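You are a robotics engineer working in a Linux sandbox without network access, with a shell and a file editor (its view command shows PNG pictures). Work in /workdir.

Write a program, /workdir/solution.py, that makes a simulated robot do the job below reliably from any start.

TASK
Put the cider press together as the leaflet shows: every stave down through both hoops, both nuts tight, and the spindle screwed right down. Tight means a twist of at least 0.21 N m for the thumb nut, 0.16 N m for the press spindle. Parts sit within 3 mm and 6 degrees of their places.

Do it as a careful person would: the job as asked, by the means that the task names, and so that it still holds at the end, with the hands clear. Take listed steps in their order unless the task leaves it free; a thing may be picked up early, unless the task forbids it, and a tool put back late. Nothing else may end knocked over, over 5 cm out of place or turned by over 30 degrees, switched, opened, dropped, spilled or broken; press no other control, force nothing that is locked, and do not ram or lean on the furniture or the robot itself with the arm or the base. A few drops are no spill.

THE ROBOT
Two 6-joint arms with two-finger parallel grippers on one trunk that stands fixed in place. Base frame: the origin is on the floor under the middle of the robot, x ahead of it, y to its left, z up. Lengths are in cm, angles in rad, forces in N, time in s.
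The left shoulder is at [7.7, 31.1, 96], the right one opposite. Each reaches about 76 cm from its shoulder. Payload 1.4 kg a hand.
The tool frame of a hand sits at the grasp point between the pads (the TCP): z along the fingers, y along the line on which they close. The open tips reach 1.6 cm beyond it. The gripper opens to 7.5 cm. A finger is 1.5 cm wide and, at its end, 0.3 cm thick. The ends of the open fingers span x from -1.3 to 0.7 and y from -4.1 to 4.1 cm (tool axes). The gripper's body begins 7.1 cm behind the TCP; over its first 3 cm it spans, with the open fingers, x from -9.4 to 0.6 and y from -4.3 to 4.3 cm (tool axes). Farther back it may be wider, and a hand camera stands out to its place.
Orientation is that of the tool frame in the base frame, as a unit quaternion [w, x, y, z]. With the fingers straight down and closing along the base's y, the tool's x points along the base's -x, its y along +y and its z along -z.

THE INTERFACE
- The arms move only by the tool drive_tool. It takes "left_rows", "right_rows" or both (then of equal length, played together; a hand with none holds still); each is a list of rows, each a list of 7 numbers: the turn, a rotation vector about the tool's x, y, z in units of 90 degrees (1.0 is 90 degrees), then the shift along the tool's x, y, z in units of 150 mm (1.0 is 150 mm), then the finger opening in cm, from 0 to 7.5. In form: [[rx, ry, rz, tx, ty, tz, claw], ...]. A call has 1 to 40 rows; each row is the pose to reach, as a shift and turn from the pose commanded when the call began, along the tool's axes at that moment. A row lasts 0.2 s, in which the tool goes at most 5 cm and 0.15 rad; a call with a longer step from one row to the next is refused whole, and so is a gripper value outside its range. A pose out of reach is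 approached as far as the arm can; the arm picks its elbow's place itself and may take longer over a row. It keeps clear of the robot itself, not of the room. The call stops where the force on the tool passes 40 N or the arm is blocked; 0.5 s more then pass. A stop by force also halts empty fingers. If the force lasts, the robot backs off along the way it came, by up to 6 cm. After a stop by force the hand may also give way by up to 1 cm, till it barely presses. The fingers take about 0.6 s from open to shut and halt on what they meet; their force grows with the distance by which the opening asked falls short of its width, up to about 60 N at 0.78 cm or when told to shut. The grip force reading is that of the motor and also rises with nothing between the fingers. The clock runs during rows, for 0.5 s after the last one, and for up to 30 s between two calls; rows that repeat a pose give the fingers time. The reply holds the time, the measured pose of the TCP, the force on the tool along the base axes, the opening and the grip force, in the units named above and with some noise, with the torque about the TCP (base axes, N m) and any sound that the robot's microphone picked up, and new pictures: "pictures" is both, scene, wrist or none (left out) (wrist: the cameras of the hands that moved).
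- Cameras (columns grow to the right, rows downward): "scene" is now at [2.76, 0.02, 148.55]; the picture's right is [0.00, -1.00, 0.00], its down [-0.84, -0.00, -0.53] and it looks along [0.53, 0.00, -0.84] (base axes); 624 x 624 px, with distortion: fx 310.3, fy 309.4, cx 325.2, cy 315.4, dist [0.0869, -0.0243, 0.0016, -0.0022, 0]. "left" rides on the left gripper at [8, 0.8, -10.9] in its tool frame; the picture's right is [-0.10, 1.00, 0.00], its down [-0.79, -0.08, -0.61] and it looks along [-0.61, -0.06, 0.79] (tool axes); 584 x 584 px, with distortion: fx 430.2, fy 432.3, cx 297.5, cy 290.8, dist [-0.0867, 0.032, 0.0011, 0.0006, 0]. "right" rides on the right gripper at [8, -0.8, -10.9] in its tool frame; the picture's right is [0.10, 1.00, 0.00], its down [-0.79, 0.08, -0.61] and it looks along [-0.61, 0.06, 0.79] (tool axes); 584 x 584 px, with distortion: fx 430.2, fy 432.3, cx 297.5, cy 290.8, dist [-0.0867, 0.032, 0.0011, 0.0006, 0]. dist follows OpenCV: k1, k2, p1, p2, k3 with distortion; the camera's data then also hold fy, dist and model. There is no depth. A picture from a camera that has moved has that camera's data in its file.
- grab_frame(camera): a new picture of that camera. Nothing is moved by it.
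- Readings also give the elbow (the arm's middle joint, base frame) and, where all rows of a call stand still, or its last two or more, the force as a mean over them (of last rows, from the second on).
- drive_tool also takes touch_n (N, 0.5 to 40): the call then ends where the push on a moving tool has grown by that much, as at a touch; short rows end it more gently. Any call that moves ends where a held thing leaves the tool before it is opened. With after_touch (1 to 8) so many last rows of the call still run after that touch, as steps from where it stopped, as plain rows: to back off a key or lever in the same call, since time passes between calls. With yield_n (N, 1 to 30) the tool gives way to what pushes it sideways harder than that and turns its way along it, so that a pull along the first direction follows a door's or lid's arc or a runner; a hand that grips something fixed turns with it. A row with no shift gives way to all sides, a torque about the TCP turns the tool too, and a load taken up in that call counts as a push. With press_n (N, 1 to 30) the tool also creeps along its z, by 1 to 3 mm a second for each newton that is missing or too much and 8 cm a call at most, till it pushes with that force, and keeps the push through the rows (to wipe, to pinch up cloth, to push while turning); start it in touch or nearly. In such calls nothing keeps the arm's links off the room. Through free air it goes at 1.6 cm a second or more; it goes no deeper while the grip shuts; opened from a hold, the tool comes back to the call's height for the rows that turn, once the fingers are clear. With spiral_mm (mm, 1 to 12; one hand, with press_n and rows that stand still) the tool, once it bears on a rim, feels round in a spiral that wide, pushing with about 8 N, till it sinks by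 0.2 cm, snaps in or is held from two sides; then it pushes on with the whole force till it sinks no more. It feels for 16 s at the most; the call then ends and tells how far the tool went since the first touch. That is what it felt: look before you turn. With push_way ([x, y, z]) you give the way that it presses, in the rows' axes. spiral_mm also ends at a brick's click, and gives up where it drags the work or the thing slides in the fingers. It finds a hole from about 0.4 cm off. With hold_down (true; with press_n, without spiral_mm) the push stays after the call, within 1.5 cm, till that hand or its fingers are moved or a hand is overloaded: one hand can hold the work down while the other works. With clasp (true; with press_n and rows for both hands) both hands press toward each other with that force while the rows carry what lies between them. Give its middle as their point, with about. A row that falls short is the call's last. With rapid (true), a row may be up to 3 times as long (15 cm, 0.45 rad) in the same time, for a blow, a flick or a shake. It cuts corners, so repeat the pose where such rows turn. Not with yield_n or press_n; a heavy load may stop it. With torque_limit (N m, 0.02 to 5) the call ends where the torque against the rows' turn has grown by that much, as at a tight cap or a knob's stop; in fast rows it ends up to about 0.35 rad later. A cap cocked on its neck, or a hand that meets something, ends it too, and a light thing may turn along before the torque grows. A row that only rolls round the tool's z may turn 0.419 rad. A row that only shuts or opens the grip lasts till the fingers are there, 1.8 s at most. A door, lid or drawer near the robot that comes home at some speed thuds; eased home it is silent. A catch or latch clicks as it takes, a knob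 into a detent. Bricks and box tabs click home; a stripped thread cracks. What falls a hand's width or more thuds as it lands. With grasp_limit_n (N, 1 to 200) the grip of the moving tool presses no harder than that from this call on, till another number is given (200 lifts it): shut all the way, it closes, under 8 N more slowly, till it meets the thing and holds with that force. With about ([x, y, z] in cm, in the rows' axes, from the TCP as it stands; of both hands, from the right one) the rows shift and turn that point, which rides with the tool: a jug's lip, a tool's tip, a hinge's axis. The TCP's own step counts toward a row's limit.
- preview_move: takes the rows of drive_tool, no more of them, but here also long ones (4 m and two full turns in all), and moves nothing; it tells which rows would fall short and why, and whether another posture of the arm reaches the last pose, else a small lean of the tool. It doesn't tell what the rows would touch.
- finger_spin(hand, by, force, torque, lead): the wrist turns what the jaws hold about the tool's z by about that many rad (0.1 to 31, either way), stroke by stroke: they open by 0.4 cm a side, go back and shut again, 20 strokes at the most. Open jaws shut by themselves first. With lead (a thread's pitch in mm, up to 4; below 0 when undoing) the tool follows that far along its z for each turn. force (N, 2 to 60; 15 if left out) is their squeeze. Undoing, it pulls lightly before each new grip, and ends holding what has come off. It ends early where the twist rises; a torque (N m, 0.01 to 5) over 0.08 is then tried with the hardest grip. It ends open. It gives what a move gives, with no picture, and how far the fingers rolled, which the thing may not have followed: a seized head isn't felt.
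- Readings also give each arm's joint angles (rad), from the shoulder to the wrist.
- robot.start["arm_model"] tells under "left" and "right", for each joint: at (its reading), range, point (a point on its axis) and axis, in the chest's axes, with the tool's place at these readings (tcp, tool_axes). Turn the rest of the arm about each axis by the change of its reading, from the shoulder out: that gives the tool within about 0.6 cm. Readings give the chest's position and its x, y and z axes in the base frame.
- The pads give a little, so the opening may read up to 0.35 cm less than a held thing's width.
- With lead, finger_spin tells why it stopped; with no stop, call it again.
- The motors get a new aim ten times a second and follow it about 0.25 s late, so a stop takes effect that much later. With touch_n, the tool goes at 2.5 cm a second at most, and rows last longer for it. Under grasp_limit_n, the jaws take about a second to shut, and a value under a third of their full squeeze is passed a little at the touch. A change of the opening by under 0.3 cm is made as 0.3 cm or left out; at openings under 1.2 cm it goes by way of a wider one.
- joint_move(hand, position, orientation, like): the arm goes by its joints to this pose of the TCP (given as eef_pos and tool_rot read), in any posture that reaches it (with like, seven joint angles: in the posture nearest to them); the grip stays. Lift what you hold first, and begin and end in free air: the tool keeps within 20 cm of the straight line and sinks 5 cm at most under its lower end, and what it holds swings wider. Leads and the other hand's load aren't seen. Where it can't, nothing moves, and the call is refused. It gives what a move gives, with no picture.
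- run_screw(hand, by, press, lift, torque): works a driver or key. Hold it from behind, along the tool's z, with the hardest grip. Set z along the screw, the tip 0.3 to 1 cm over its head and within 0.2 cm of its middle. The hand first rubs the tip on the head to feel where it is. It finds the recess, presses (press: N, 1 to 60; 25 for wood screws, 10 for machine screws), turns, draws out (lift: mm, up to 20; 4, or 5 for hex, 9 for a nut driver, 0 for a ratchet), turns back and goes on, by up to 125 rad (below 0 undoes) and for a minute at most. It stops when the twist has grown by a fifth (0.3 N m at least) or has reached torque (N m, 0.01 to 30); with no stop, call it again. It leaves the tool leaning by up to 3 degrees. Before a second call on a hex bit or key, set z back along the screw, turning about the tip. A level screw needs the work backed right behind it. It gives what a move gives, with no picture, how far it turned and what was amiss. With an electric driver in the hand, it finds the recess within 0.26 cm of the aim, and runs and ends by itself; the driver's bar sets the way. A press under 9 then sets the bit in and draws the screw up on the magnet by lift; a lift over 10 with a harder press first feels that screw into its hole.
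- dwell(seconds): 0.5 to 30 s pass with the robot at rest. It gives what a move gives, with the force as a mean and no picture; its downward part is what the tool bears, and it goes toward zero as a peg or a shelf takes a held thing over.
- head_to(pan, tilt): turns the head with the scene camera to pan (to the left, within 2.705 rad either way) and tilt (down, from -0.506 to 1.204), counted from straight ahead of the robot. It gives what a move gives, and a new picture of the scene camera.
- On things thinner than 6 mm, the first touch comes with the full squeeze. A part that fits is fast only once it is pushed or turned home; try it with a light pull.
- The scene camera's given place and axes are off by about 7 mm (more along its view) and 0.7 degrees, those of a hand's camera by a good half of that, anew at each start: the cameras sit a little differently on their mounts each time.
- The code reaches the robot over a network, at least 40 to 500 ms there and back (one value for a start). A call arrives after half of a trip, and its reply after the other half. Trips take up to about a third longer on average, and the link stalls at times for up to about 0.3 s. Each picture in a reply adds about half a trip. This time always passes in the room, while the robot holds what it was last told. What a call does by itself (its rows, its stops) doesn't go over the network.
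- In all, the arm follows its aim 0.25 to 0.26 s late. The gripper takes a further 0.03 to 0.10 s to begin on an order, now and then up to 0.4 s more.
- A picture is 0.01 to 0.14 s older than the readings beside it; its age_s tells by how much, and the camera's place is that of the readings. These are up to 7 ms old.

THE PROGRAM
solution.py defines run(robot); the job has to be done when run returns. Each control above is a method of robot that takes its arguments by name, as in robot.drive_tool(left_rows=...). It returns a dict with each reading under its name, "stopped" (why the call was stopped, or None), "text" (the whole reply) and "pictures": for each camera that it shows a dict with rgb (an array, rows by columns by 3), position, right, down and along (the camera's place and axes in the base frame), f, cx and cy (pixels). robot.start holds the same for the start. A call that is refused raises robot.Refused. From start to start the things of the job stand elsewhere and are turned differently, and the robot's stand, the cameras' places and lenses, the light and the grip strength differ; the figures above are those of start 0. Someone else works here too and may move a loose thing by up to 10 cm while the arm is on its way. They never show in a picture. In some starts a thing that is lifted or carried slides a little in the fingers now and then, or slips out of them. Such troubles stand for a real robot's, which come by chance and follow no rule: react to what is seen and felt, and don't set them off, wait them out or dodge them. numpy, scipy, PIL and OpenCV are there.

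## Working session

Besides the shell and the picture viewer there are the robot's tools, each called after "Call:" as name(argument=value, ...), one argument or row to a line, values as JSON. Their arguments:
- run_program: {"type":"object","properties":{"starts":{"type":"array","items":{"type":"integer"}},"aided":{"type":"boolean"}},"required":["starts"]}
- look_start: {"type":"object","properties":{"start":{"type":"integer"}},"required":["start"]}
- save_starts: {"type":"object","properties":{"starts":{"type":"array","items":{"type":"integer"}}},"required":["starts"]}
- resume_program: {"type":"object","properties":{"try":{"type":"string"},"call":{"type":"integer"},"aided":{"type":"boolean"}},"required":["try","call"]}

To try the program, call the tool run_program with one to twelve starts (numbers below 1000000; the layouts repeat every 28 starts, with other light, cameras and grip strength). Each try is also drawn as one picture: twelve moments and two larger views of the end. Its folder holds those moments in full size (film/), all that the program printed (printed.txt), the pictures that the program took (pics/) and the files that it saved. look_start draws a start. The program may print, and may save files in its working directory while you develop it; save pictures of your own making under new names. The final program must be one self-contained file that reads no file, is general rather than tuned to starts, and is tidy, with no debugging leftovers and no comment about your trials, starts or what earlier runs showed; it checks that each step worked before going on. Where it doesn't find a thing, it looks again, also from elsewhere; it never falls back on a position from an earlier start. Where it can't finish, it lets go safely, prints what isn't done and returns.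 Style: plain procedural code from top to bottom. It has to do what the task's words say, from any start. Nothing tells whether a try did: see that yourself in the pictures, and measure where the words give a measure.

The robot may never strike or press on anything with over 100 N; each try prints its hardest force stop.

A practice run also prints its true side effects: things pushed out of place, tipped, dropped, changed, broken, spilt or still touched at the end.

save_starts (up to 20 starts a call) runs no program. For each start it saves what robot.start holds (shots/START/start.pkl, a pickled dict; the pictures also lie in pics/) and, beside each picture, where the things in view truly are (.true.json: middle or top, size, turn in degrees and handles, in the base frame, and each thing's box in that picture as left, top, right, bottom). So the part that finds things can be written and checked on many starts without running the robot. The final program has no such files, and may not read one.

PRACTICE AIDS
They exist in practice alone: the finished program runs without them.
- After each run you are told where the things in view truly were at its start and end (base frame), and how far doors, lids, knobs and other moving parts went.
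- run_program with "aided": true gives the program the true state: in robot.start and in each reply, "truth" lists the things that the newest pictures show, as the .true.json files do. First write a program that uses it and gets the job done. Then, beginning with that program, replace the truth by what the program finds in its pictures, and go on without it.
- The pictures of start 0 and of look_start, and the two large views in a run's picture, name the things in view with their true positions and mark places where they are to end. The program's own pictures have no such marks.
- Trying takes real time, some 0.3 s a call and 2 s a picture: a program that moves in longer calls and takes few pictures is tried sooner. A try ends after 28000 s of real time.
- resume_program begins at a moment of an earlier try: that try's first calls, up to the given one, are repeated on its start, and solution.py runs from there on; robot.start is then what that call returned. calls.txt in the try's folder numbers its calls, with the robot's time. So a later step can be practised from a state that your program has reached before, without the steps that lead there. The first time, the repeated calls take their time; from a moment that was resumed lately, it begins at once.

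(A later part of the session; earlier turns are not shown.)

```bash
cd /workdir && cat p/06_find.py p/07b_look.py
```

```text
# ---------------------------------------------------------------- finding things by their colours

# For each paint, the ranges of log green, log red / green and log blue / green, taken against the table.
SHADES = np.array([[[-.36, .2], [-.1, .06], [-.06, .05]], [[-2, .3], [.55, 2], [-.3, .4]], [[-1, .35], [.17, .55], [-.4, -.02]],
                   [[-4, -.42], [-.1, .2], [-.08, .35]], [[-.9, .45], [.02, .22], [.07, .3]], [[-.8, .4], [-.05, .36], [-1.3, -.08]],
                   [[-1.3, -.2], [.2, .48], [-.25, .02]], [[-4, -.6], [-.1, 2], [-2, .4]], [[.02, 1], [.03, .3], [.05, .35]]])
ZOOM = 260.
CELLS = np.array([[x, y, TABLE] for y in np.arange(-130, 130.) for x in np.arange(-40, 140.)]).reshape(260, 180, 3)
# The ways in which things can rest: turns from upright.
RESTS = dict(stave=[0 * EX, 1.57 * EX, 1.57 * EY], sleeve=[0 * EX, 1.57 * EX], nut=[0 * EX, 1.57 * EX, np.pi * EX],
             plunger=[0 * EX, 1.864 * EX], spindle=[1.57 * EX, 1.28 * EX, np.pi * EX], beam=[0 * EX, 1.57 * EX, 2.8 * EX], hoop=[0 * EX, np.pi * EX])


def add_colours(cam):
    """Adds undistorted pictures of how much each pixel looks like each paint, and of where it shows nothing or the robot."""
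    cam['T'] = camera_pose(cam)
    cam['mid'] = int(ZOOM * cam['size'][0] / cam['f'][0] / 1.9)
    axis = np.arange(-cam['mid'], cam['mid'] + 1) / ZOOM
    uv = to_pixel(cam, np.stack(np.meshgrid(axis, axis), -1)).astype(np.float32)
    r, g, b = cv2.split(np.log(cv2.remap(cv2.GaussianBlur(cam['rgb'], (0, 0), cam['f'][0] / 450), uv, None, cv2.INTER_LINEAR) + 5))
    shade = np.dstack([g, r - g, b - g])
    table = (g > 4.4) & (shade[..., 1:] < -.05).all(2)
    if table.sum() > 1500 or cam['name'] not in NOW['tint']:
        NOW['tint'][cam['name']] = np.median(shade[table], 0) if table.any() else np.array([5.2, -.12, -.17])
    shade -= NOW['tint'][cam['name']]
    table = (table & (np.abs(shade) < [.5, .08, .08]).all(2)).astype(np.float32)[..., None]
    shade -= cv2.blur(shade * table, (45, 45)) / (cv2.blur(table, (45, 45))[..., None] + .02)
    cam['looks'] = np.array([np.clip(.5 + np.minimum(shade - low, high - shade) / [.2, .05, .05], 0, 1).prod(2)
                             for low, high in SHADES.transpose(0, 2, 1)], np.float32)
    cam['looks'][BRASS] = np.maximum(cam['looks'][BRASS], .6 * cam['looks'][WHITE])
    if cam['name'] == 'scene':
        robot = arm_bodies('left') + arm_bodies('right') + [(MODEL['trunk'], np.eye(4))]
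    else:
        robot = hand_bodies(cam['name'], tool(cam['name'])) + arm_bodies(OTHER[cam['name']])
    cam['blind'] = np.pad(g[1:-1, 1:-1] < 1.7, 1, constant_values=True) | drawn(cam, robot, 6).any(0)


def pixels(cam, points):
    """Row and column of points in the undistorted picture."""
    xy = np.clip(np.rint(flat(cam['T'], points) * ZOOM + cam['mid']), 0, 2 * cam['mid']).astype(int)
    return xy[..., 1], xy[..., 0]


def drawn(cam, bodies, grow=0):
    """For each paint, the pixels of the undistorted picture that solids of that paint cover."""
    masks = np.zeros(cam['looks'].shape, np.uint8)
    for m, T in bodies:
        for corners, paint in zip(m['corners'], m['paint']):
            xy = np.clip(flat(cam['T'], carried(T, corners)), -20, 20)
            if (np.abs(xy) < 20).all(1).sum() > 2:
                xy -= unit(xy - xy.mean(0)) * .6 / ZOOM
                cv2.fillConvexPoly(masks[paint], cv2.convexHull(((xy * ZOOM + cam['mid']) * 8).astype(np.int32)), 1, cv2.LINE_8, 3)
    return np.array([cv2.dilate(mask, np.ones((2 * grow + 1,) * 2)) for mask in masks]) if grow else masks


def map_table(cam):
    """Adds what a picture shows of the table to its outline, and walls off what lies beside and behind it."""
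    add_colours(cam)
    # Looking at a layer below the top as well keeps the table's green rim from counting as top.
    at = pixels(cam, np.array([CELLS, CELLS - 3.5 * UP]))
    NOW['green'] = np.where(cam['blind'][at].any(0), NOW['green'], cam['looks'][GREEN][at].min(0) > .6)
    _, labels, stats, _ = cv2.connectedComponentsWithStats(cv2.erode(NOW['green'].astype(np.uint8), np.ones((3, 3))))
    top = (labels > 0) & (stats[labels, 4] > 300)
    if top.any():
        centre, size, angle = cv2.minAreaRect(CELLS[top][:, :2].astype(np.float32))
        towards = np.radians(angle + 90 * (size[0] > size[1]))
        towards += np.pi * (np.cos(towards - heading(np.array(centre))) < 0)
        deep, wide = np.sort(size) / 2
        NOW['table'] = pose(turn(UP, towards), [*centre, TABLE]), np.array([deep, wide])
        walls = [(deep + 15, 0, 10, 150), (0, wide + 15, 150, 10), (0, -wide - 15, 150, 10)]
        NOW['walls'] = [(np.array([[x, y, -TABLE, 100, a, b, 0, 99] for x, y, a, b in walls]), NOW['table'][0])]


def inland(points):
    """How far points are inside the table's edges."""
    T, half = NOW['table']
    return (half - np.abs((points - T[:3, 3]) @ T[:3, :2])).min(-1)


def evidence(cam):
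    """For each paint and pixel: up to 1 if it looks like that paint and no known thing accounts for it, and -1 if it is table."""
    T, half = NOW['table']
    top = carried(T, np.transpose(grid(*(np.linspace(-h, h, 30) for h in half - 1), [0])))
    region = np.zeros(cam['blind'].shape, np.uint8)
    cv2.fillConvexPoly(region, cv2.convexHull(np.transpose(pixels(cam, top)[::-1]).astype(np.int32)), 1)
    known = drawn(cam, bodies_of(others_than([])), 2)
    known[BROWN] = known[WOOD] = known[BROWN] | known[WOOD]
    looks, green = cam['looks'], cam['looks'][GREEN]
    explained = np.maximum((looks * known).max(0), .4 * known.any(0))
    signs = np.maximum(np.maximum(looks, .3 * (1 - green)) - explained, 0) - green * (1 - explained)
    signs[:WHITE, region == 0] = 0
    signs[np.arange(len(signs)) != BLACK] *= 1 - known[WHITE]
    return signs * ~cam['blind']


def likeness(cam, bodies):
    """How well bodies account for the evidence, without leaving more of their colours around them."""
    masks, signs = drawn(cam, bodies), cam['signs']
    masks[[GREEN, HOLE]] = 0
    inside = masks.any(0)
    around = (cv2.dilate(inside.astype(np.uint8), np.ones((9, 9))) > cv2.dilate(inside.astype(np.uint8), np.ones((3, 3))))
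    if not around.any():
        return 0.
    main = masks.sum((1, 2)).argmax()
    return np.where(masks[:, inside], signs[:, inside], -1).max(0).mean() - np.maximum(signs[main][around], 0).mean()


def floor_under(points):
    """The height of what a loose part would rest on at some points."""
    height = np.full(len(points), TABLE)
    for thing in others_than([]):
        if thing['kind'] in ('pan', 'rack'):
            _, _, _, top, a, b = BULK[thing['kind']][0, :6]
            height[(np.abs(carried(inv(thing['T']), points)[:, :2]) < [a, b]).all(1)] = TABLE + top
    return height


def resting(kind, way, middles, yaws):
    """Poses of a thing that rests in one way on some points."""
    corners = MODEL[kind]['points'] @ rot(way).T
    base = (corners.min(0) + corners.max(0)) / 2 * [1, 1, 0] + corners[:, 2].min() * UP
    return pose(turn(UP, yaws), middles) @ pose(rot(way), -base)


def known_room():
    return prism_set([(BULK[thing['kind']], thing['T']) for thing in others_than([]) if not thing['hand']] + NOW['walls'])


def landing_spots(kind, propped):
    """The points on which a thing may rest freely, or those on which it may stand while it leans on another."""
    T, half = NOW['table']
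    spots = carried(T, np.transpose(grid(*(np.arange(-h, h, .7 + .3 * propped) for h in half), [0])))
    spots = spots[norm(spots[:, None, :2] - [SHOULDER[hand][:2] for hand in HANDS]).min(1) < 90 + 20 * (kind == 'leaflet')]
    if propped:
        spots = np.concatenate([spots + high * UP for high in (0, FLOOR, 6, FLOOR + HOOP_TOP)])
        return spots[np.abs(gaps(spots + UP, 0., known_room(), 9.) + .5) < np.ptp(SKIN[kind], axis=0).max() / 2 + 1]
    spots[:, 2] = floor_under(spots) if kind in MASS else TABLE
    return spots


def guesses(cams, kind, bodies, ways, spots):
    """The likeliest poses of a thing, which with all that is on it is made up of bodies."""
    solids = [(carried(T, corners), paint, area) for m, T in bodies for corners, paint, area in zip(m['corners'], m['paint'], m['areas'])]
    share = np.array([area * (paint not in (GREEN, HOLE)) for _, paint, area in solids])
    drawn_from = [solids[i] for i in np.searchsorted(np.cumsum(share) / share.sum(), np.arange(.005, 1, .01))]
    inner = np.array([RANDOM.dirichlet([1, 1, 1]) @ RANDOM.permutation(corners)[:3] for corners, _, _ in drawn_from])
    paints = np.array([paint for _, paint, _ in drawn_from])
    found = []
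    for way in ways:
        points = carried(resting(kind, way, spots, 0.), inner[::2])
        backing = np.mean([np.maximum(cam['signs'][paints[::2], *pixels(cam, points)], 0).mean(1) for cam in cams], 0)
        near = spots[np.argsort(-backing)[:min(np.sum(backing > .08), 4000 // len(ways))]]
        yaws = [0.] if kind in ROUND and abs(rot(way)[2, 2]) > .99 else np.radians(np.arange(0, 360, 10))
        poses = np.array([resting(kind, way, near, yaw) for yaw in yaws])
        score = np.zeros(poses.shape[:2])
        for cam in cams:
            for i, some in enumerate(poses):
                rows, columns = pixels(cam, carried(some, inner))
                area = rows.var(1) * columns.var(1) - ((rows * columns).mean(1) - rows.mean(1) * columns.mean(1)) ** 2
                score[i] += cam['signs'][paints, rows, columns].mean(1) * (np.abs(area) ** .25 * norm(near - cam['T'][:3, 3])) ** .7
        for _ in range(10 * (len(near) > 0)):
            i, j = np.unravel_index(score.argmax(), score.shape)
            found.append((score[i, j], poses[i, j]))
            score[np.ix_(np.abs(wrapped(np.subtract(yaws, yaws[i]))) < .6, norm(near - near[j]) < 3)] = -1
    found.sort(key=lambda item: -item[0])
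    return [T for score, T in found[:12] if score > .5 * found[0][0]]


def framed(cam, kind, T):
    """Tells whether nearly all of a thing lies inside a picture."""
    uv = to_pixel(cam, flat(cam['T'], carried(T, SKIN[kind])))
    return ((uv > 8) & (uv < cam['size'] - 8)).all(1).mean() > (.3 if kind == 'leaflet' else .9)


def spot(thing, cams, any_way):
    """Searches pictures for a lost thing with all that is on it, and tells whether it was found.

    With any_way a part may have fallen over, or lean on something.
    """
    kind, group = thing['kind'], with_riders(thing)
    own = [(MODEL[other['kind']], inv(thing['T']) @ other['T']) for other in group]
    for cam in cams:
        cam['signs'] = evidence(cam)
    trace_views(thing, cams, any_way)
    ways = RESTS.get(kind, [0 * EX])[:None if any_way else 1]
    starts = [(T, None, False) for T in guesses(cams, kind, own, ways, landing_spots(kind, False))]
    starts += [(raised(block['T'], .55), block, False) for block in of_kind('block') if kind == 'spindle' and not block['lost']]
    starts += [(*thing['was'], False)] if thing['was'] else []
    if any_way and kind in MASS:
        leans = [rotvec(turn(axis, angle) @ rot(way)) for way in ways for axis in (EX, EY) for angle in (-.6, -.25, .25, .6)]
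        starts += [(T, None, True) for T in guesses(cams, kind, own, ways + leans, landing_spots(kind, True))]
        starts += [(*thing['was'], True)] if thing['was'] else []
    rest, room, best = bodies_of(others_than([])), known_room(), (.55, None, None, None)
    for start, on, propped in starts:
        bodies = [(m, start @ T) for m, T in own]
        middle, leeway = carried(start, [MODEL[kind]['middle']])[0], spread(.6, .12, *((.6, .12) if propped else (.1, .01)))
        L = np.vstack([np.zeros((6 * len(cams), 6))] + [twist_at(middle, T[:3, 3]) @ np.sqrt(leeway) for _, T in bodies])
        u, _, points, worth = match(cams, bodies, lambda cam, T: rest, L)
        T = twisted(start, L[6 * len(cams):][:6] @ u)
        likes = [likeness(cam, [(m, T @ D) for m, D in own]) for cam in cams if framed(cam, kind, T)]
        like, edges = np.mean(likes or [0]), points @ worth / max(points.sum(), 1)
        outside = carried(T, SKIN[kind])
        gap = gaps(outside, 0., room).min()
        possible = not any_way or on or gap > -.8 and outside[:, 2].min() > TABLE - .6 and (gap < .8 or not propped)
        trace_spot(kind, T, like, edges, propped, gap, possible)
        score = like + edges - .1 * propped - .1 * (T[2, 2] < -.5)
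        if possible and min(like, edges) > .2 and score > best[0]:
            best = score, T, on, propped
    _, T, on, propped = best
    if T is not None:
        for other, (_, D) in zip(group, own):
            if other is not thing:
                settle_thing(other, T @ D, spread(.06, .01, .02), other['on'])
            elif propped:
                settle_thing(thing, T, spread(.5, .08), on)
            else:
                settle_thing(thing, T, spread(.06, .01) if on else spread(1.5, .05, .1 * any_way, .03 * any_way), on)
        if norm(twist_to(cams[-1]['T'], camera_pose(cams[-1]))) < .5:
            see(cams[-1:], [], group + others_than(group))
        thing['checked'] = cams[-1]['name'] != 'scene'
    return T is not None


def review(cam):
    """Checks what is believed against a fresh picture, and makes that picture ready to be searched."""
    known = [thing for thing in others_than([]) if not thing['hand']]
    fitted = known and see([cam], [(known, .25)])
    for thing in known if fitted and cam['name'] != 'scene' else []:
        if not thing['lost'] and framed(cam, thing['kind'], thing['T']) and norm(thing['T'][:3, 3] - cam['T'][:3, 3]) < 60:
            thing['checked'] |= thing['points'] >= 20 and thing['worth'] > .3
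            if thing['points'] >= 30 and thing['worth'] < (.08 if thing['on'] else .2) and not thing['seat'] and thing['kind'] != 'leaflet':
                trace('refuted', thing['kind'], thing['worth'], thing['points'])
                lose(thing)
    add_colours(cam)
    return cam


# ---------------------------------------------------------------- looking round

def lookouts(hand, point, distances):
    """Tool poses from which a hand's camera sees a point, just below the fingertips."""
    towards, tilt, far = grid(heading(point - SHOULDER[hand]) + np.linspace(-1.6, 1.6, 13), np.arange(.1, 1.25, .22), distances)
    R = leaning(towards, tilt)
    return pose(R, point - far[:, None] * (R @ [-.31, 0, .95]) - R @ MOUNT[hand][:3, 3])


def shown(hand, T, points, bodies):
    """The share of some points that a hand's camera sees past bodies, with the tool at T."""
    C = T @ MOUNT[hand]
    xy = flat(C, points)
    depth = cast(stage(C, bodies + hand_bodies(hand, T)), xy)[0]
    return np.mean((depth > (points - C[:3, 3]) @ C[:3, 2] - .5) & (np.abs(xy) < .6).all(1))


def look_at(points, distances, hands=HANDS, unlike=()):
    """Takes a picture of some points from well above the table, with the empty hand that sees them best, or returns None.

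    It is taken from another side than the pictures unlike.
    """
    centre, room, bodies, options = points.mean(0), obstacles(), bodies_of(others_than([])), []
    for hand in hands:
        poses = lookouts(hand, centre, distances)
        poses = poses[ease(hand, poses) > .08]
        balls, radii = arm_balls(hand, poses, 7.5)
        poses = poses[((balls[..., 2] - radii).min(-1) > TABLE + 13) & (clearance(hand, poses, 7.5, room) > 2.9)]
        sight = centre - (poses @ MOUNT[hand])[:, :3, 3]
        worth = -.02 * norm(sight) - np.abs(unit(sight)[:, 2] + .75) + RANDOM.uniform(0, .3, len(poses))
        for cam in unlike:
            worth += 1.5 * np.minimum(norm(unit(sight) - unit(centre - cam['T'][:3, 3])), .7)
        options += [(worth[i] + shown(hand, poses[i], points, bodies), hand, poses[i]) for i in np.argsort(-worth)[:15] if not held(hand)]
    for _, hand, T in sorted(options, key=lambda option: -option[0])[:4]:
        if travel(hand, T, 7.5):
            return review(snap(hand))
    return None


def watch(hand, points, way):
    """Brings a hand to where its camera sees points from another side than the other hand, which will take the poses way."""
    centre, worker = points.mean(0), OTHER[hand]
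    poses = np.concatenate([tool(hand)[None], lookouts(hand, centre, [21, 26, 32])])
    sight = centre - (poses @ MOUNT[hand])[:, :3, 3]
    theirs = unit(centre - (way[0] @ MOUNT[worker])[:3, 3])
    worth = np.minimum(norm(np.cross(unit(sight), theirs)), .9) - .015 * norm(sight) - .8 * np.abs(unit(sight)[:, 2] + .55)
    worth[0] += .2
    good = np.flatnonzero(ease(hand, poses) > .06)
    good = good[clearance(hand, poses[good], width(hand), obstacles(), partner=as_partner(worker, way)) > 2]
    good = good[np.argsort(-worth[good])[:25]]
    bodies = hand_bodies(worker, way[0])
    seen = np.array([shown(hand, poses[i], points, bodies) for i in good])
    for i in good[seen > .3][np.argsort(-(worth[good] + seen)[seen > .3])[:3]]:
        if i == 0 or travel(hand, poses[i], ask=False):
            return True
    return False


def around(point, size):
    return point + np.r_[np.eye(3), -np.eye(3)] * size


def scan(towards):
    """Turns the head, and returns its picture."""
    reply = NOW['robot'].head_to(pan=float(np.clip(towards, -2, 2)), tilt=.95)
    take_readings(reply)
    return camera('scene', reply['pictures']['scene'])


def inspect(point, distances):
    """Searches a place from two sides for what is lost."""
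    cams = []
    for _ in range(2):
        cams += filter(None, [look_at(around(point, [8, 8, 0]), distances, unlike=cams)])
    for thing in lost_things() if cams else []:
        spot(thing, cams, True)


def sift(cam, any_way):
    """Searches a picture for what is lost. A part that may have fallen is then made sure of from two more sides."""
    for thing in lost_things() if cam else []:
        if thing['lost'] and spot(thing, [cam], any_way) and any_way and thing['kind'] in MASS:
            lose(thing)
            inspect(pivot(thing), [28, 35, 43])


def search(any_way=True):
    """Looks for what is lost: where it was, then with the head, then with the hands all over the table."""
    T, half = NOW['table']
    for distances in ([30, 38], [24, 34, 46]):
        for thing in lost_things():
            if thing['was'] and thing['lost'] and any_way:
                inspect(pivot(thing), distances)
            elif thing['was'] and thing['lost']:
                sift(look_at(around(pivot(thing), [8, 8, 0]), distances), False)
    for aside in (0, -.6, .6):
        if lost_things():
            park()
            sift(review(scan(heading(T[:3, 3]) + aside)), any_way)
    spots = carried(T, np.transpose(grid([-.75, -.25, .25], np.linspace(-1.1, 1.1, 8), [0])) * np.r_[half, 0])
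    for point in sorted(spots, key=lambda p: min(norm(p - SHOULDER[hand]) for hand in HANDS)):
        if lost_things():
            sift(look_at(around(point, [8, 8, 0]), [34, 42, 50]), any_way)
    if any(thing['kind'] in MASS or thing['kind'] in ('pan', 'rack') for thing in lost_things()):
        raise RuntimeError('I cannot find the ' + ', '.join(thing['kind'] for thing in lost_things()))


def survey():
    """Finds the table and everything on it, and learns on the way how the arms and cameras are off."""
    for kind in ('leaflet', 'pan', 'rack'):
        new_thing(kind)
    for x, y in zip(*grid(np.arange(-2, 3) * 4.6, [-2.6, 2.6])):
        new_thing('stave', pose(p=[x, y, .6]), of_kind('rack')[0])
    for kind in ('hoop', 'beam', 'plunger', 'block', 'spindle', 'sleeve', 'sleeve', 'nut', 'nut'):
        new_thing(kind)
    park()
    for towards in (0, 1, -1):
        if NOW['table'] is None:
            map_table(scan(towards))
    if NOW['table'] is None:
        raise RuntimeError('I cannot find the table')
    for aside in (.7, -.7, 0):
        cam = scan(heading(NOW['table'][0][:3, 3]) + aside)
        map_table(cam)
    sift(cam, False)
    for hand in HANDS:
        start, cams = MOUNT[hand], []
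        for towards in heading(NOW['table'][0][:3, 3] - SHOULDER[hand]) + SIDE[hand] * np.array([.35, -.15, .85, 1.35]):
            T = pose(leaning(towards, .4), SHOULDER[hand] + turn(UP, towards)[:, 0] * 30 + UP * 10)
            if travel(hand, T, 7.5):
                cams.append(snap(hand))
                fit_mount(cams, start)
                sift(review(cams[-1]), False)
    for _ in range(2):
        search(False)
        for thing in others_than([]):
            if not thing['checked'] and not thing['on'] and thing['kind'] != 'leaflet':
                sift(look_at(around(pivot(thing), [4, 4, 0]), [28, 36, 44]), False)
    search(False)
```

```bash
cd /workdir && cat p/07_plan.py p/08_work.py
```

```text
# ---------------------------------------------------------------- choosing grips

def joined(*sets):
    return [np.concatenate(a) for a in zip(*sets)]


def grips(spots, tilts=np.r_[-60:45:7.5, 45:70:2.5, 75:121:7.5], depth=1.):
    """Tool poses in a thing's frame, with the widths gripped and a cost, for spots (point, headings, width, cost)."""
    found = []
    for point, headings, across, cost in spots:
        towards, tilt = grid(np.radians(headings), np.radians(tilts))
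        found.append((backed(pose(leaning(towards, tilt), point), depth), np.full(len(tilt), across),
                      cost + .25 * np.minimum(tilt - .35, 1.5) ** 2))
    return joined(*found)


def face_grips(aside, depth, cost):
    """Grips on the two faces of the spindle's knob."""
    towards, roll = grid(np.radians(np.arange(0, 360, 3)), [-np.pi / 2, np.pi / 2])
    T = backed(pose(leaning(towards, np.pi / 2) @ turn(UP, roll), (SHAFT + .78) * UP), depth) @ pose(p=aside * EX)
    return T, np.full(len(T), 1.56), np.full(len(T), cost)


def bush_grips():
    """Grips on the beam's low bush, with the fingertips' lower corners down on the beam."""
    towards, tilt = grid(np.radians(ALL_ROUND), np.radians(np.r_[15:45:5, 45:60:2.5]))
    R = leaning(towards, tilt)
    T = pose(R, BEAM_TOP * UP + .2 * turn(UP, towards)[:, :, 0] - R @ [.58, 0, TIPS])
    return T, np.full(len(T), 2.4), .3 + .25 * (tilt - .35) ** 2


def wall_grips(angles, across, cost):
    return grips([(turn(UP, np.radians(a)) @ [across / 2 + 4.04, 0, 5.35], [a - 90, a + 90], across, cost) for a in angles])


ALL_ROUND = np.arange(0, 360, 15)
GRIPS = dict(
    hoop=wall_grips((36, 72, 108, 144, 216, 252, 288, 324), 1.98, 0),
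    stave=grips([([0, 0, z], headings, across, cost) for z, cost in ((8.3, .02), (7.6, 0))
                 for headings, across in (([0, 180], 1.2), ([90, 270], 2.3))]),
    plunger=grips([([0, 0, z], ALL_ROUND, 2.38, cost) for z, cost in ((8.7, 0), (7.6, .02))]),
    sleeve=grips([([0, 0, z], ALL_ROUND, 1.96, cost) for z, cost in ((3.7, 0), (2.4, .03), (4.9, .08))]),
    beam=grips([([x, 0, 1.08], [0, 180], 3.2, .04 * abs(x)) for x in (0, -3, 3)]),
    nut=grips([([0, 0, 1.08], ALL_ROUND, 3., 0)]),
    spindle=joined(grips([([0, 0, SHAFT + .5], ALL_ROUND, 2 * KNOB, 0)]), face_grips(0, 2.55, .3)))
# Further grips, too slight for fitting a part but good enough for moving it about the table.
ANY_GRIPS = dict(
    GRIPS,
    hoop=joined(GRIPS['hoop'], wall_grips(range(18, 360, 36), 2.3, .3)),
    beam=joined(GRIPS['beam'], bush_grips()),
    spindle=joined(GRIPS['spindle'], face_grips(-1.3, 2.1, .4), face_grips(1.3, 2.1, .4),
                   grips([([0, 0, z], ALL_ROUND, across, cost) for z, across, cost in ((4.8, 1.1, .1), (3, 1.1, .2), (1.1, .94, .3))],
                         np.arange(22.5, 165, 7.5), .8)))
TURNED_OVER = {kind: pose(turn(EX, np.pi), height * UP) for kind, height in dict(stave=9, sleeve=5.6).items()}
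# How far above its seat a part clears the press, and how far above it the close fit begins.
CLEAR = dict(hoop=9.4, stave=9., plunger=9., sleeve=8.8, beam=3.2, nut=1.4, spindle=3.6)
ENTRY = dict(CLEAR, stave=6.2, plunger=6.2)
# How far above its seat a threaded part meets its thread.
THREAD_TOP = dict(nut=.72, spindle=1.4)
# The heights above its seat at which a part may be let go. The beam slides down by itself: in the grip it would tip and jam.
DROPS = dict({kind: (0.,) for kind in CLEAR}, stave=(0., .6, 1.2, 1.8), beam=(1.9,), **{kind: (z,) for kind, z in THREAD_TOP.items()})
APPROACH, JAW_GAP, LIGHT_GRIP = 6., 1.3, 16
# Holes into which a fingertip can hook.
HOLES = dict(nut=[[0, 0, .8]], beam=[[0, 0, BUSH_TOP]], hoop=SLOT * turn(UP, np.arange(10) * np.pi / 5)[:, 0])


def alike(kind, T):
    """The poses in which a part is just as it is at T."""
    return T @ pose(turn(UP, np.radians(ALL_ROUND if kind in ROUND else [0, 180])))


def upright(T):
    return T[2, 2] > .95


def lift_for(thing):
    """How far a part has to be lifted to come free."""
    if thing['on'] and base_of(thing)['kind'] == 'pan':
        return CLEAR[thing['kind']] + 1
    return 4. if thing['on'] else 2.


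def pick_ease(hand, thing, start, tools, across, room):
    """How well a hand takes a thing at start with each of the tool poses; below 0 it cannot.

    The more often a thing has been tried, the less room the fingers ask for.
    """
    way = np.array([tools, backed(tools, APPROACH / 3), backed(tools, APPROACH), raised(tools, lift_for(thing))])
    worth = np.minimum(ease(hand, way).min(0) - .04, .25)
    good = np.flatnonzero(worth > 0)
    gap = clearance(hand, way[:3, good], across[good] + JAW_GAP, room).min(0, initial=9)
    worth[good] = np.where(gap > max(.17 - .1 * thing['tries'], -.1), (worth[good] + .2 * np.clip(gap, 0, .5)) * (1 - .5 * np.abs(tools[good, 2, 1])), -1)
    return worth


def best_pick(thing, skip=()):
    """How well a part can be taken at best, were some things not there, and the balls that the arm then fills."""
    grip, across, _ = ANY_GRIPS[thing['kind']]
    worth = np.array([pick_ease(hand, thing, thing['T'], thing['T'] @ grip, across, obstacles(skip)) for hand in HANDS])
    h, g = np.unravel_index(worth.argmax(), worth.shape)
    return worth[h, g], arm_balls(HANDS[h], thing['T'] @ grip[g], across[g])


def best_plan(thing, goals, rise=2.5, start=None, drops=(0.,), choice=ANY_GRIPS):
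    """The best hand and grip for taking a thing from start and lowering it by rise to one of the goals, or None.

    Where the hand cannot go all the way down, it may let go at the least of the heights drops that it gets to.
    """
    kind = thing['kind']
    start = thing['T'] if start is None else start
    grip, across, cost = choice[kind]
    if kind in TURNED_OVER and not upright(start):
        grip, across, cost = np.concatenate([grip, TURNED_OVER[kind] @ grip]), np.tile(across, 2), np.tile(cost, 2)
        goals = np.concatenate([goals, goals @ TURNED_OVER[kind]])
    cost = cost + RANDOM.uniform(0, .15 * thing['tries'], len(cost)) + .1 * thing['tries']
    room, best = obstacles([thing]), None
    with_thing = prism_set([(BULK[kind], start)] + standing([thing]))
    for hand in HANDS:
        taking = pick_ease(hand, thing, start, start @ grip, across, with_thing)
        g, k = grid(np.flatnonzero(taking > 0), np.arange(len(goals)))
        put = goals[k] @ grip[g]
        near = slack(inverse(hand, raised(put, rise))) > -.1
        g, k, put = g[near], k[near], put[near]
        room_left = ease(hand, np.array([put, raised(put, rise + 1.5)])).min(0) - .04
        worth = np.where(room_left > 0, taking[g] + np.minimum(room_left, .25) * 1.5 - cost[g], -9)
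        order = np.argsort(-worth)[:min(np.sum(worth > -9), 400)]
        for some in np.array_split(order, len(order) // 25 + 1):
            if not len(some) or best and worth[some[0]] + .2 < best['worth']:
                break
            heights = np.r_[drops, np.linspace(drops[-1], rise, 5)[1:]]
            gap = clearance(hand, raised(put[some], heights[:, None]), across[g[some]] + .7, room)
            gap = np.minimum.accumulate(gap[::-1])[::-1][:len(drops)]
            total = np.where(gap > .17, worth[some] + .25 * np.minimum(gap, .8) - .12 * np.array(drops)[:, None], -9)
            d, j = np.unravel_index(total.argmax(), total.shape)
            if total[d, j] > (best['worth'] if best else -9):
                i = some[j]
                best = dict(worth=total[d, j], hand=hand, grip=grip[g[i]], across=across[g[i]], goal=goals[k[i]], drop=drops[d])
    return best


def seat_pose(seat):
    return seat['on']['T'] @ seat['T']


def seat_plan(thing, seat, start=None):
    kind = thing['kind']
    return best_plan(thing, alike(kind, seat_pose(seat)), CLEAR[kind], start, DROPS[kind], GRIPS)


def free_places(thing, way, count):
    """Poses in which a part can rest on the table in one way, well within reach and clear of all else."""
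    T, half = NOW['table']
    spots = carried(T, RANDOM.uniform(-1, 1, (3000, 3)) * np.r_[half, 0])
    reach = np.sort(norm(spots[:, None, :2] - [SHOULDER[hand][:2] for hand in HANDS]))
    spots = spots[(reach[:, 0] > 28) & (reach[:, 0] < 60)]
    poses = resting(thing['kind'], way, spots, RANDOM.uniform(0, 2 * np.pi, len(spots)))
    points = carried(poses, SKIN[thing['kind']])
    room = np.minimum(gaps(points, 0., obstacles([thing]), 7.), inland(points)).min(1)
    return poses[room > 3][np.argsort(-(room + RANDOM.uniform(0, 4, len(room)))[room > 3])[:count]]


def relay_plan(thing, seats):
    """The best move of a part to a place on the table from where it can go on to one of the seats, if any are given, or None."""
    kind, best = thing['kind'], None
    for way in RESTS[kind] if best_pick(thing)[0] > 0 else []:
        for T in free_places(thing, way, 60):
            onward = next(filter(None, (seat_plan(thing, seat, T) for seat in seats[:2])), None) if seats else dict(worth=9)
            if onward and (not best or onward['worth'] > best['worth']):
                plan = best_plan(thing, alike(kind, T))
                if plan and (not best or plan['worth'] > best['worth']):
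                    best = dict(plan, worth=min(plan['worth'], onward['worth']))
            if best and best['worth'] > .55:
                break
        if best:
            return best
    return None


def hook_plan(thing):
    """The best hand, pose over a hole of a far part, and way for drawing that part nearer, or None."""
    kind, room, plans = thing['kind'], obstacles([thing]), []
    top = carried(thing['T'], MODEL[kind]['points'])[:, 2].max()
    for hand in HANDS:
        for hole in carried(thing['T'], HOLES[kind]) if kind in HOLES else []:
            towards, tilt, roll = grid(heading(hole - SHOULDER[hand]) + np.linspace(-.6, .6, 7), np.arange(.6, 1.2, .05), [-.8, 0, .8])
            R, ways = leaning(towards, tilt) @ turn(UP, roll), -7 * turn(UP, towards)[:, :, 0]
            corner = np.c_[-np.sign(R[:, 2, :2].round(3)) * [.58, .3], np.full(len(R), TIPS)]
            tools = pose(R, [*hole[:2], top] - np.einsum('nij,nj->ni', R, corner))
            poses = np.array([raised(tools, 2.), tools, shifted(tools, ways / 2), shifted(tools, ways)])
            drawn_to = carried(thing['T'], SKIN[kind]) + ways[:, None]
            worth = np.min([ease(hand, poses).min(0) - .04, (clearance(hand, poses, 0., room).min(0) - .6) / 3,
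                            gaps(drawn_to, 0., room).min(1) - .5], 0)
            plans.append(dict(worth=worth.max(), hand=hand, over=inv(thing['T']) @ tools[worth.argmax()], way=ways[worth.argmax()]))
    return max((plan for plan in plans if plan['worth'] > 0), key=lambda plan: plan['worth'], default=None)


# ---------------------------------------------------------------- taking and fitting parts

def relook(cams, thing, least=.33):
    """Looks at a standing thing again, allowing for ever more that it has moved. If it is not there, it counts as lost."""
    base = base_of(thing)
    for shift, angle, astray, worth in ((.08, .005, 0, least), (.8, .1, 0, .33), (.08, .005, base is not thing, .42)):
        before = COV.copy()
        doubt(base, spread(shift, angle, 0, 0))
        doubt(thing, astray * spread(.6, .1))
        if see(cams, [([thing], worth), (with_riders(base), .33)]):
            return True
        COV[:] = before
    lose(thing if fits(with_riders(base), .3) else base)
    return False


def grasp(thing, plan):
    """Grips a thing where it stands, and tells whether that worked."""
    hand, grip = plan['hand'], plan['grip']
    planned, opening = thing['T'], plan['across'] + plan.get('gap', JAW_GAP)
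    if not travel(hand, backed(planned @ grip, APPROACH), opening, then=[planned @ grip]):
        return False
    # A stave stands out little against the others in the rack.
    if not relook([snap(hand)], thing, .18 if base_of(thing)['kind'] == 'rack' else .33):
        return False
    moved = twist_to(planned, thing['T'])
    if norm(moved[:3]) > .6 or norm(moved[3:]) > .1:
        return False
    goal = thing['T'] @ grip
    stopped = play({hand: commands_for(hand, straight(aimed(hand), backed(goal, 2.5)) + straight(backed(goal, 2.5), goal, .7) + [goal])})
    trace('at grip', thing['kind'], twist_to(goal, tool(hand)), NOW['reply'][hand + '_wrist_force'])
    if not stopped:
        set_jaws(hand, 0., grasp_limit_n=200)
    trace('width', width(hand), plan['across'], NOW['reply'][hand + '_grip_force'])
    if stopped or abs(width(hand) + .1 - plan['across']) > .45:
        set_jaws(hand, opening)
        withdraw(hand)
        lose(thing)
        return False
    return True


def take(thing, plan):
    """Grips a part and lifts it. Tells whether that worked."""
    if not grasp(thing, plan):
        return False
    hand, grip = plan['hand'], plan['grip']
    lift, off = lift_for(thing), twist_to(np.eye(4), inv(tool(hand)) @ thing['T'] @ grip) * [1, 0, 1, 0, 1, 0]
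    settle_thing(thing, twisted(np.eye(4), off) @ inv(grip), spread(.12, .025), hand=hand)
    thing.update(seat=None, across=width(hand) + .1)
    set_load(hand, MASS[thing['kind']])
    glide(hand, raised(aimed(hand), lift), 1.)
    return True


def let_go(hand, T, cov, on=None):
    """Opens the hand, believing its load to come to rest at T, and draws back."""
    thing, opening = held(hand), width(hand) + .8
    set_jaws(hand, opening)
    settle_thing(thing, T, cov, on)
    set_load(hand, 0.)
    withdraw(hand)


def misfit(thing, seat):
    """How far a part is from its seat: sideways (at its fitting points), in height, and in tilt."""
    D = inv(seat_pose(seat)) @ where(thing)
    points = np.array([[-ROD, 0, 0], [ROD, 0, 0]]) if thing['kind'] in ('hoop', 'beam') else np.zeros((1, 3))
    D = D @ TURNED_OVER[thing['kind']] if D[2, 2] < 0 and thing['kind'] in TURNED_OVER else D
    there = carried(D, points)
    return norm(there[:, None, :2] - points[:, :2]).min(1).max(), there[:, 2].max(), np.arccos(min(D[2, 2], 1))


def see_held(hand, eyes, at_press):
    """Measures where a hand's load is, against the press or against whatever else shows. Tells whether it was seen."""
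    thing, pan, cams = held(hand), of_kind('pan')[0], [snap(eye) for eye in eyes]
    for slip, angle, shift in ((.08, .015, .03), (.6, .15, .5), (1.2, .4, .1), (.3, .1, 1.5)):
        before = COV.copy()
        doubt(thing, np.diag([slip, .03, slip, angle / 3, angle, angle / 3]) ** 2)
        doubt(pan, spread(shift, shift / 10, 0, 0) * at_press)
        if see(cams, [([thing], .33), (press(), .33)]) if at_press else see(cams, [([thing], .33)], others_than([])):
            return True
        COV[:] = before
    if at_press and not fits(press(), .33):
        lose(pan)
    return False


def feasible(hand, poses):
    """Tells whether a hand can take poses and open a little there."""
    return ease(hand, poses).min(0) > 0 and clearance(hand, poses, width(hand) + .6, obstacles()).min(0) > -.05


def fit_in(thing, plan, seat):
    """Lowers a held part to its seat, checking by sight that it goes in. Tells whether it is there, still held."""
    hand, kind = plan['hand'], thing['kind']
    way_round, entry = inv(seat_pose(seat)) @ plan['goal'], ENTRY[kind]

    def above(height):
        return raised(seat_pose(seat) @ way_round, height) @ inv(thing['T'])

    heights = np.array([entry + 1, CLEAR[kind] + 1.5, entry / 2, plan['drop']])
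    way = above(heights)
    if not travel(hand, way[1], then=way):
        return False
    mouths = [[-ROD, 0, 0], [ROD, 0, 0]] if kind in ('hoop', 'beam') else [[0, 0, 0]]
    marks = carried(raised(seat_pose(seat), entry + 5.6 * (kind == 'hoop')), mouths)
    eyes = [hand] + [OTHER[hand]] * watch(OTHER[hand], np.vstack([around(mark, 1) for mark in marks]), way)
    if not see_held(hand, eyes, True):
        return False
    for _ in range(5):
        if not feasible(hand, above(heights)):
            trace('not feasible', kind)
            return False
        glide(hand, above(entry + .7), 1.)
        if not see_held(hand, eyes, True):
            return False
        trace('over', kind, misfit(thing, seat))
        for _ in range(3):
            glide(hand, above(entry + .35), .2)
            trace('near', kind, misfit(thing, seat))
            if misfit(thing, seat)[0] < .13:
                break
            glide(hand, above(entry + 1.), .4)
        depth = min(entry - plan['drop'], 1.)
        stopped = glide(hand, above(entry - min(depth + .15, 1.)), .15)
        trace('felt', kind, misfit(thing, seat), NOW['reply'][hand + '_wrist_force'])
        COV[AT[hand][WANDER], AT[hand][WANDER]] += np.repeat([.2, .006], 3) ** 2
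        seen = see_held(hand, eyes, True)
        trace('in', kind, misfit(thing, seat), seen)
        if seen and not stopped and misfit(thing, seat)[1] < entry - .55 * depth:
            stopped = glide(hand, above(plan['drop'] + .1), .5)
            trace('down', kind, misfit(thing, seat), NOW['reply'][hand + '_wrist_force'])
            if not stopped and misfit(thing, seat)[1] < plan['drop'] + .55:
                return True
        glide(hand, raised(aimed(hand), entry + 1 - misfit(thing, seat)[1]), .5)
        fade(hand, 0.)
    return False


def set_down(thing, goal):
    """Puts a held part on the table, and tells whether it has left the hand."""
    hand = thing['hand']
    if travel(hand, raised(goal, 2.5) @ inv(thing['T']), then=[goal @ inv(thing['T'])]):
        see_held(hand, [hand], False)
        if feasible(hand, raised(goal, np.array([0, 2.])) @ inv(thing['T'])):
            glide(hand, goal @ inv(thing['T']), .5)
            let_go(hand, goal, spread(.25, .04, 0, 0))
            relook([snap(hand)], thing)
    return not held(hand)


def put_aside(thing):
    """Empties a hand on to a free place on the table."""
    hand = thing['hand']
    for way in RESTS[thing['kind']]:
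        goals = np.array([alike(thing['kind'], T) for T in free_places(thing, way, 150)]).reshape(-1, 4, 4)
        tools = raised(goals @ inv(thing['T']), np.array([[0], [2.5]]))
        good = np.flatnonzero(ease(hand, tools).min(0, initial=9) > .1)[:300]
        good = good[clearance(hand, tools[0, good], width(hand) + 1, obstacles()) > .3]
        for i in good[np.argsort(norm(tools[0, good, :3, 3] - tool(hand)[:3, 3]))[:3]]:
            if set_down(thing, goals[i]):
                return
    raise RuntimeError('there is no place to put the ' + thing['kind'] + ' down')


def relay(thing, plan):
    """Moves a part to another place on the table."""
    trace('RELAY', thing['kind'], plan['hand'], plan['worth'], thing['T'][:3, 3], plan['goal'][:3, 3])
    try:
        if take(thing, plan) and not set_down(thing, plan['goal']):
            put_aside(thing)
    except InterruptedError as mishap:
        print('Looking again:', mishap)


def fetch(thing, plan):
    """Hooks a fingertip into a part that is too far away to be gripped, and draws it nearer."""
    hand, planned = plan['hand'], thing['T']
    trace('FETCH', thing['kind'], hand, plan['worth'], plan['way'])
    if travel(hand, raised(planned @ plan['over'], 2.), 1.5) and relook([snap(hand)], thing) and norm(twist_to(planned, thing['T'])[:3]) < .6:
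        set_jaws(hand, 0., grasp_limit_n=LIGHT_GRIP)
        glide(hand, raised(thing['T'] @ plan['over'], -.6), .5, free=False)
        glide(hand, shifted(aimed(hand), plan['way']), .5, free=False)
        glide(hand, raised(aimed(hand), 2.5), .5)
        settle_thing(thing, shifted(thing['T'], plan['way']), spread(1., .2, 0, 0))
        set_jaws(hand, 5.)
        relook([snap(hand)], thing)


def seated(thing, seat):
    """Tells whether a part is in its seat, or on the start of its thread."""
    aside, high, tilt = misfit(thing, seat)
    return aside < .35 and high < THREAD_TOP.get(thing['kind'], 0) + .35 and tilt < .1


def seat_part(thing, plan, seat):
    """Takes a part to its seat, lets go, and looks where it has come to rest."""
    hand, kind = plan['hand'], thing['kind']
    trace('PLAN', kind, hand, plan['worth'], plan['across'], plan['drop'], np.degrees(np.arccos(-(plan['goal'] @ plan['grip'])[2, 2])))
    way_round = inv(seat_pose(seat)) @ plan['goal']
    try:
        if take(thing, plan) and fit_in(thing, plan, seat):
            let_go(hand, raised(seat_pose(seat) @ way_round, THREAD_TOP.get(kind, 0.)), spread(.08, .01, .5, .03), seat['on'])
            relook([snap(eye) for eye in HANDS], thing)
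            trace('SEATED', kind, not thing['lost'] and seated(thing, seat), misfit(thing, seat))
        elif held(hand):
            put_aside(thing)
    except InterruptedError as mishap:
        print('Looking again:', mishap)


def bring_nearer(loose, seats):
    """Moves one of some parts, none of which can be taken straight to a seat, or else has it looked for afresh."""
    thing = min(loose, key=lambda thing: thing['tries'])
    thing['tries'] += 1
    if thing['tries'] > 9:
        raise RuntimeError('I cannot reach to put in the ' + thing['kind'])
    if plan := relay_plan(thing, seats) or relay_plan(thing, []):
        relay(thing, plan)
    elif plan := hook_plan(thing):
        fetch(thing, plan)
    elif not thing['on']:
        lose(thing)


def fill(kind, seats):
    """Puts a part of a kind into each of the seats, in their order where that can be done."""
    for _ in range(2 * len(seats) + 12):
        search()
        for seat in seats:
            for thing in of_kind(kind):
                if not thing['seat'] and seated(thing, seat) and not any(other['seat'] is seat for other in THINGS):
                    settle_thing(thing, thing['T'], spread(.06, .01), seat['on'])
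                    thing['seat'] = seat
        free = [seat for seat in seats if not any(thing['seat'] is seat for thing in THINGS)]
        if not free:
            return
        loose = [thing for thing in of_kind(kind) if not thing['seat']]
        loose.sort(key=lambda thing: (base_of(thing)['kind'] == 'rack', min(norm(thing['T'][:3, 3] - SHOULDER[hand]) for hand in HANDS)))
        loose = [thing for thing in loose if base_of(thing)['kind'] == 'pan'] or loose[:4]
        for seat in free:
            plans = [(plan, thing) for thing in loose if (plan := seat_plan(thing, seat))]
            if plans:
                plan, thing = max(plans, key=lambda item: item[0]['worth'])
                seat_part(thing, plan, seat)
                thing['tries'] += 1
                break
        else:
            bring_nearer(loose, free)
    raise RuntimeError('the ' + kind + ' does not go in')
```

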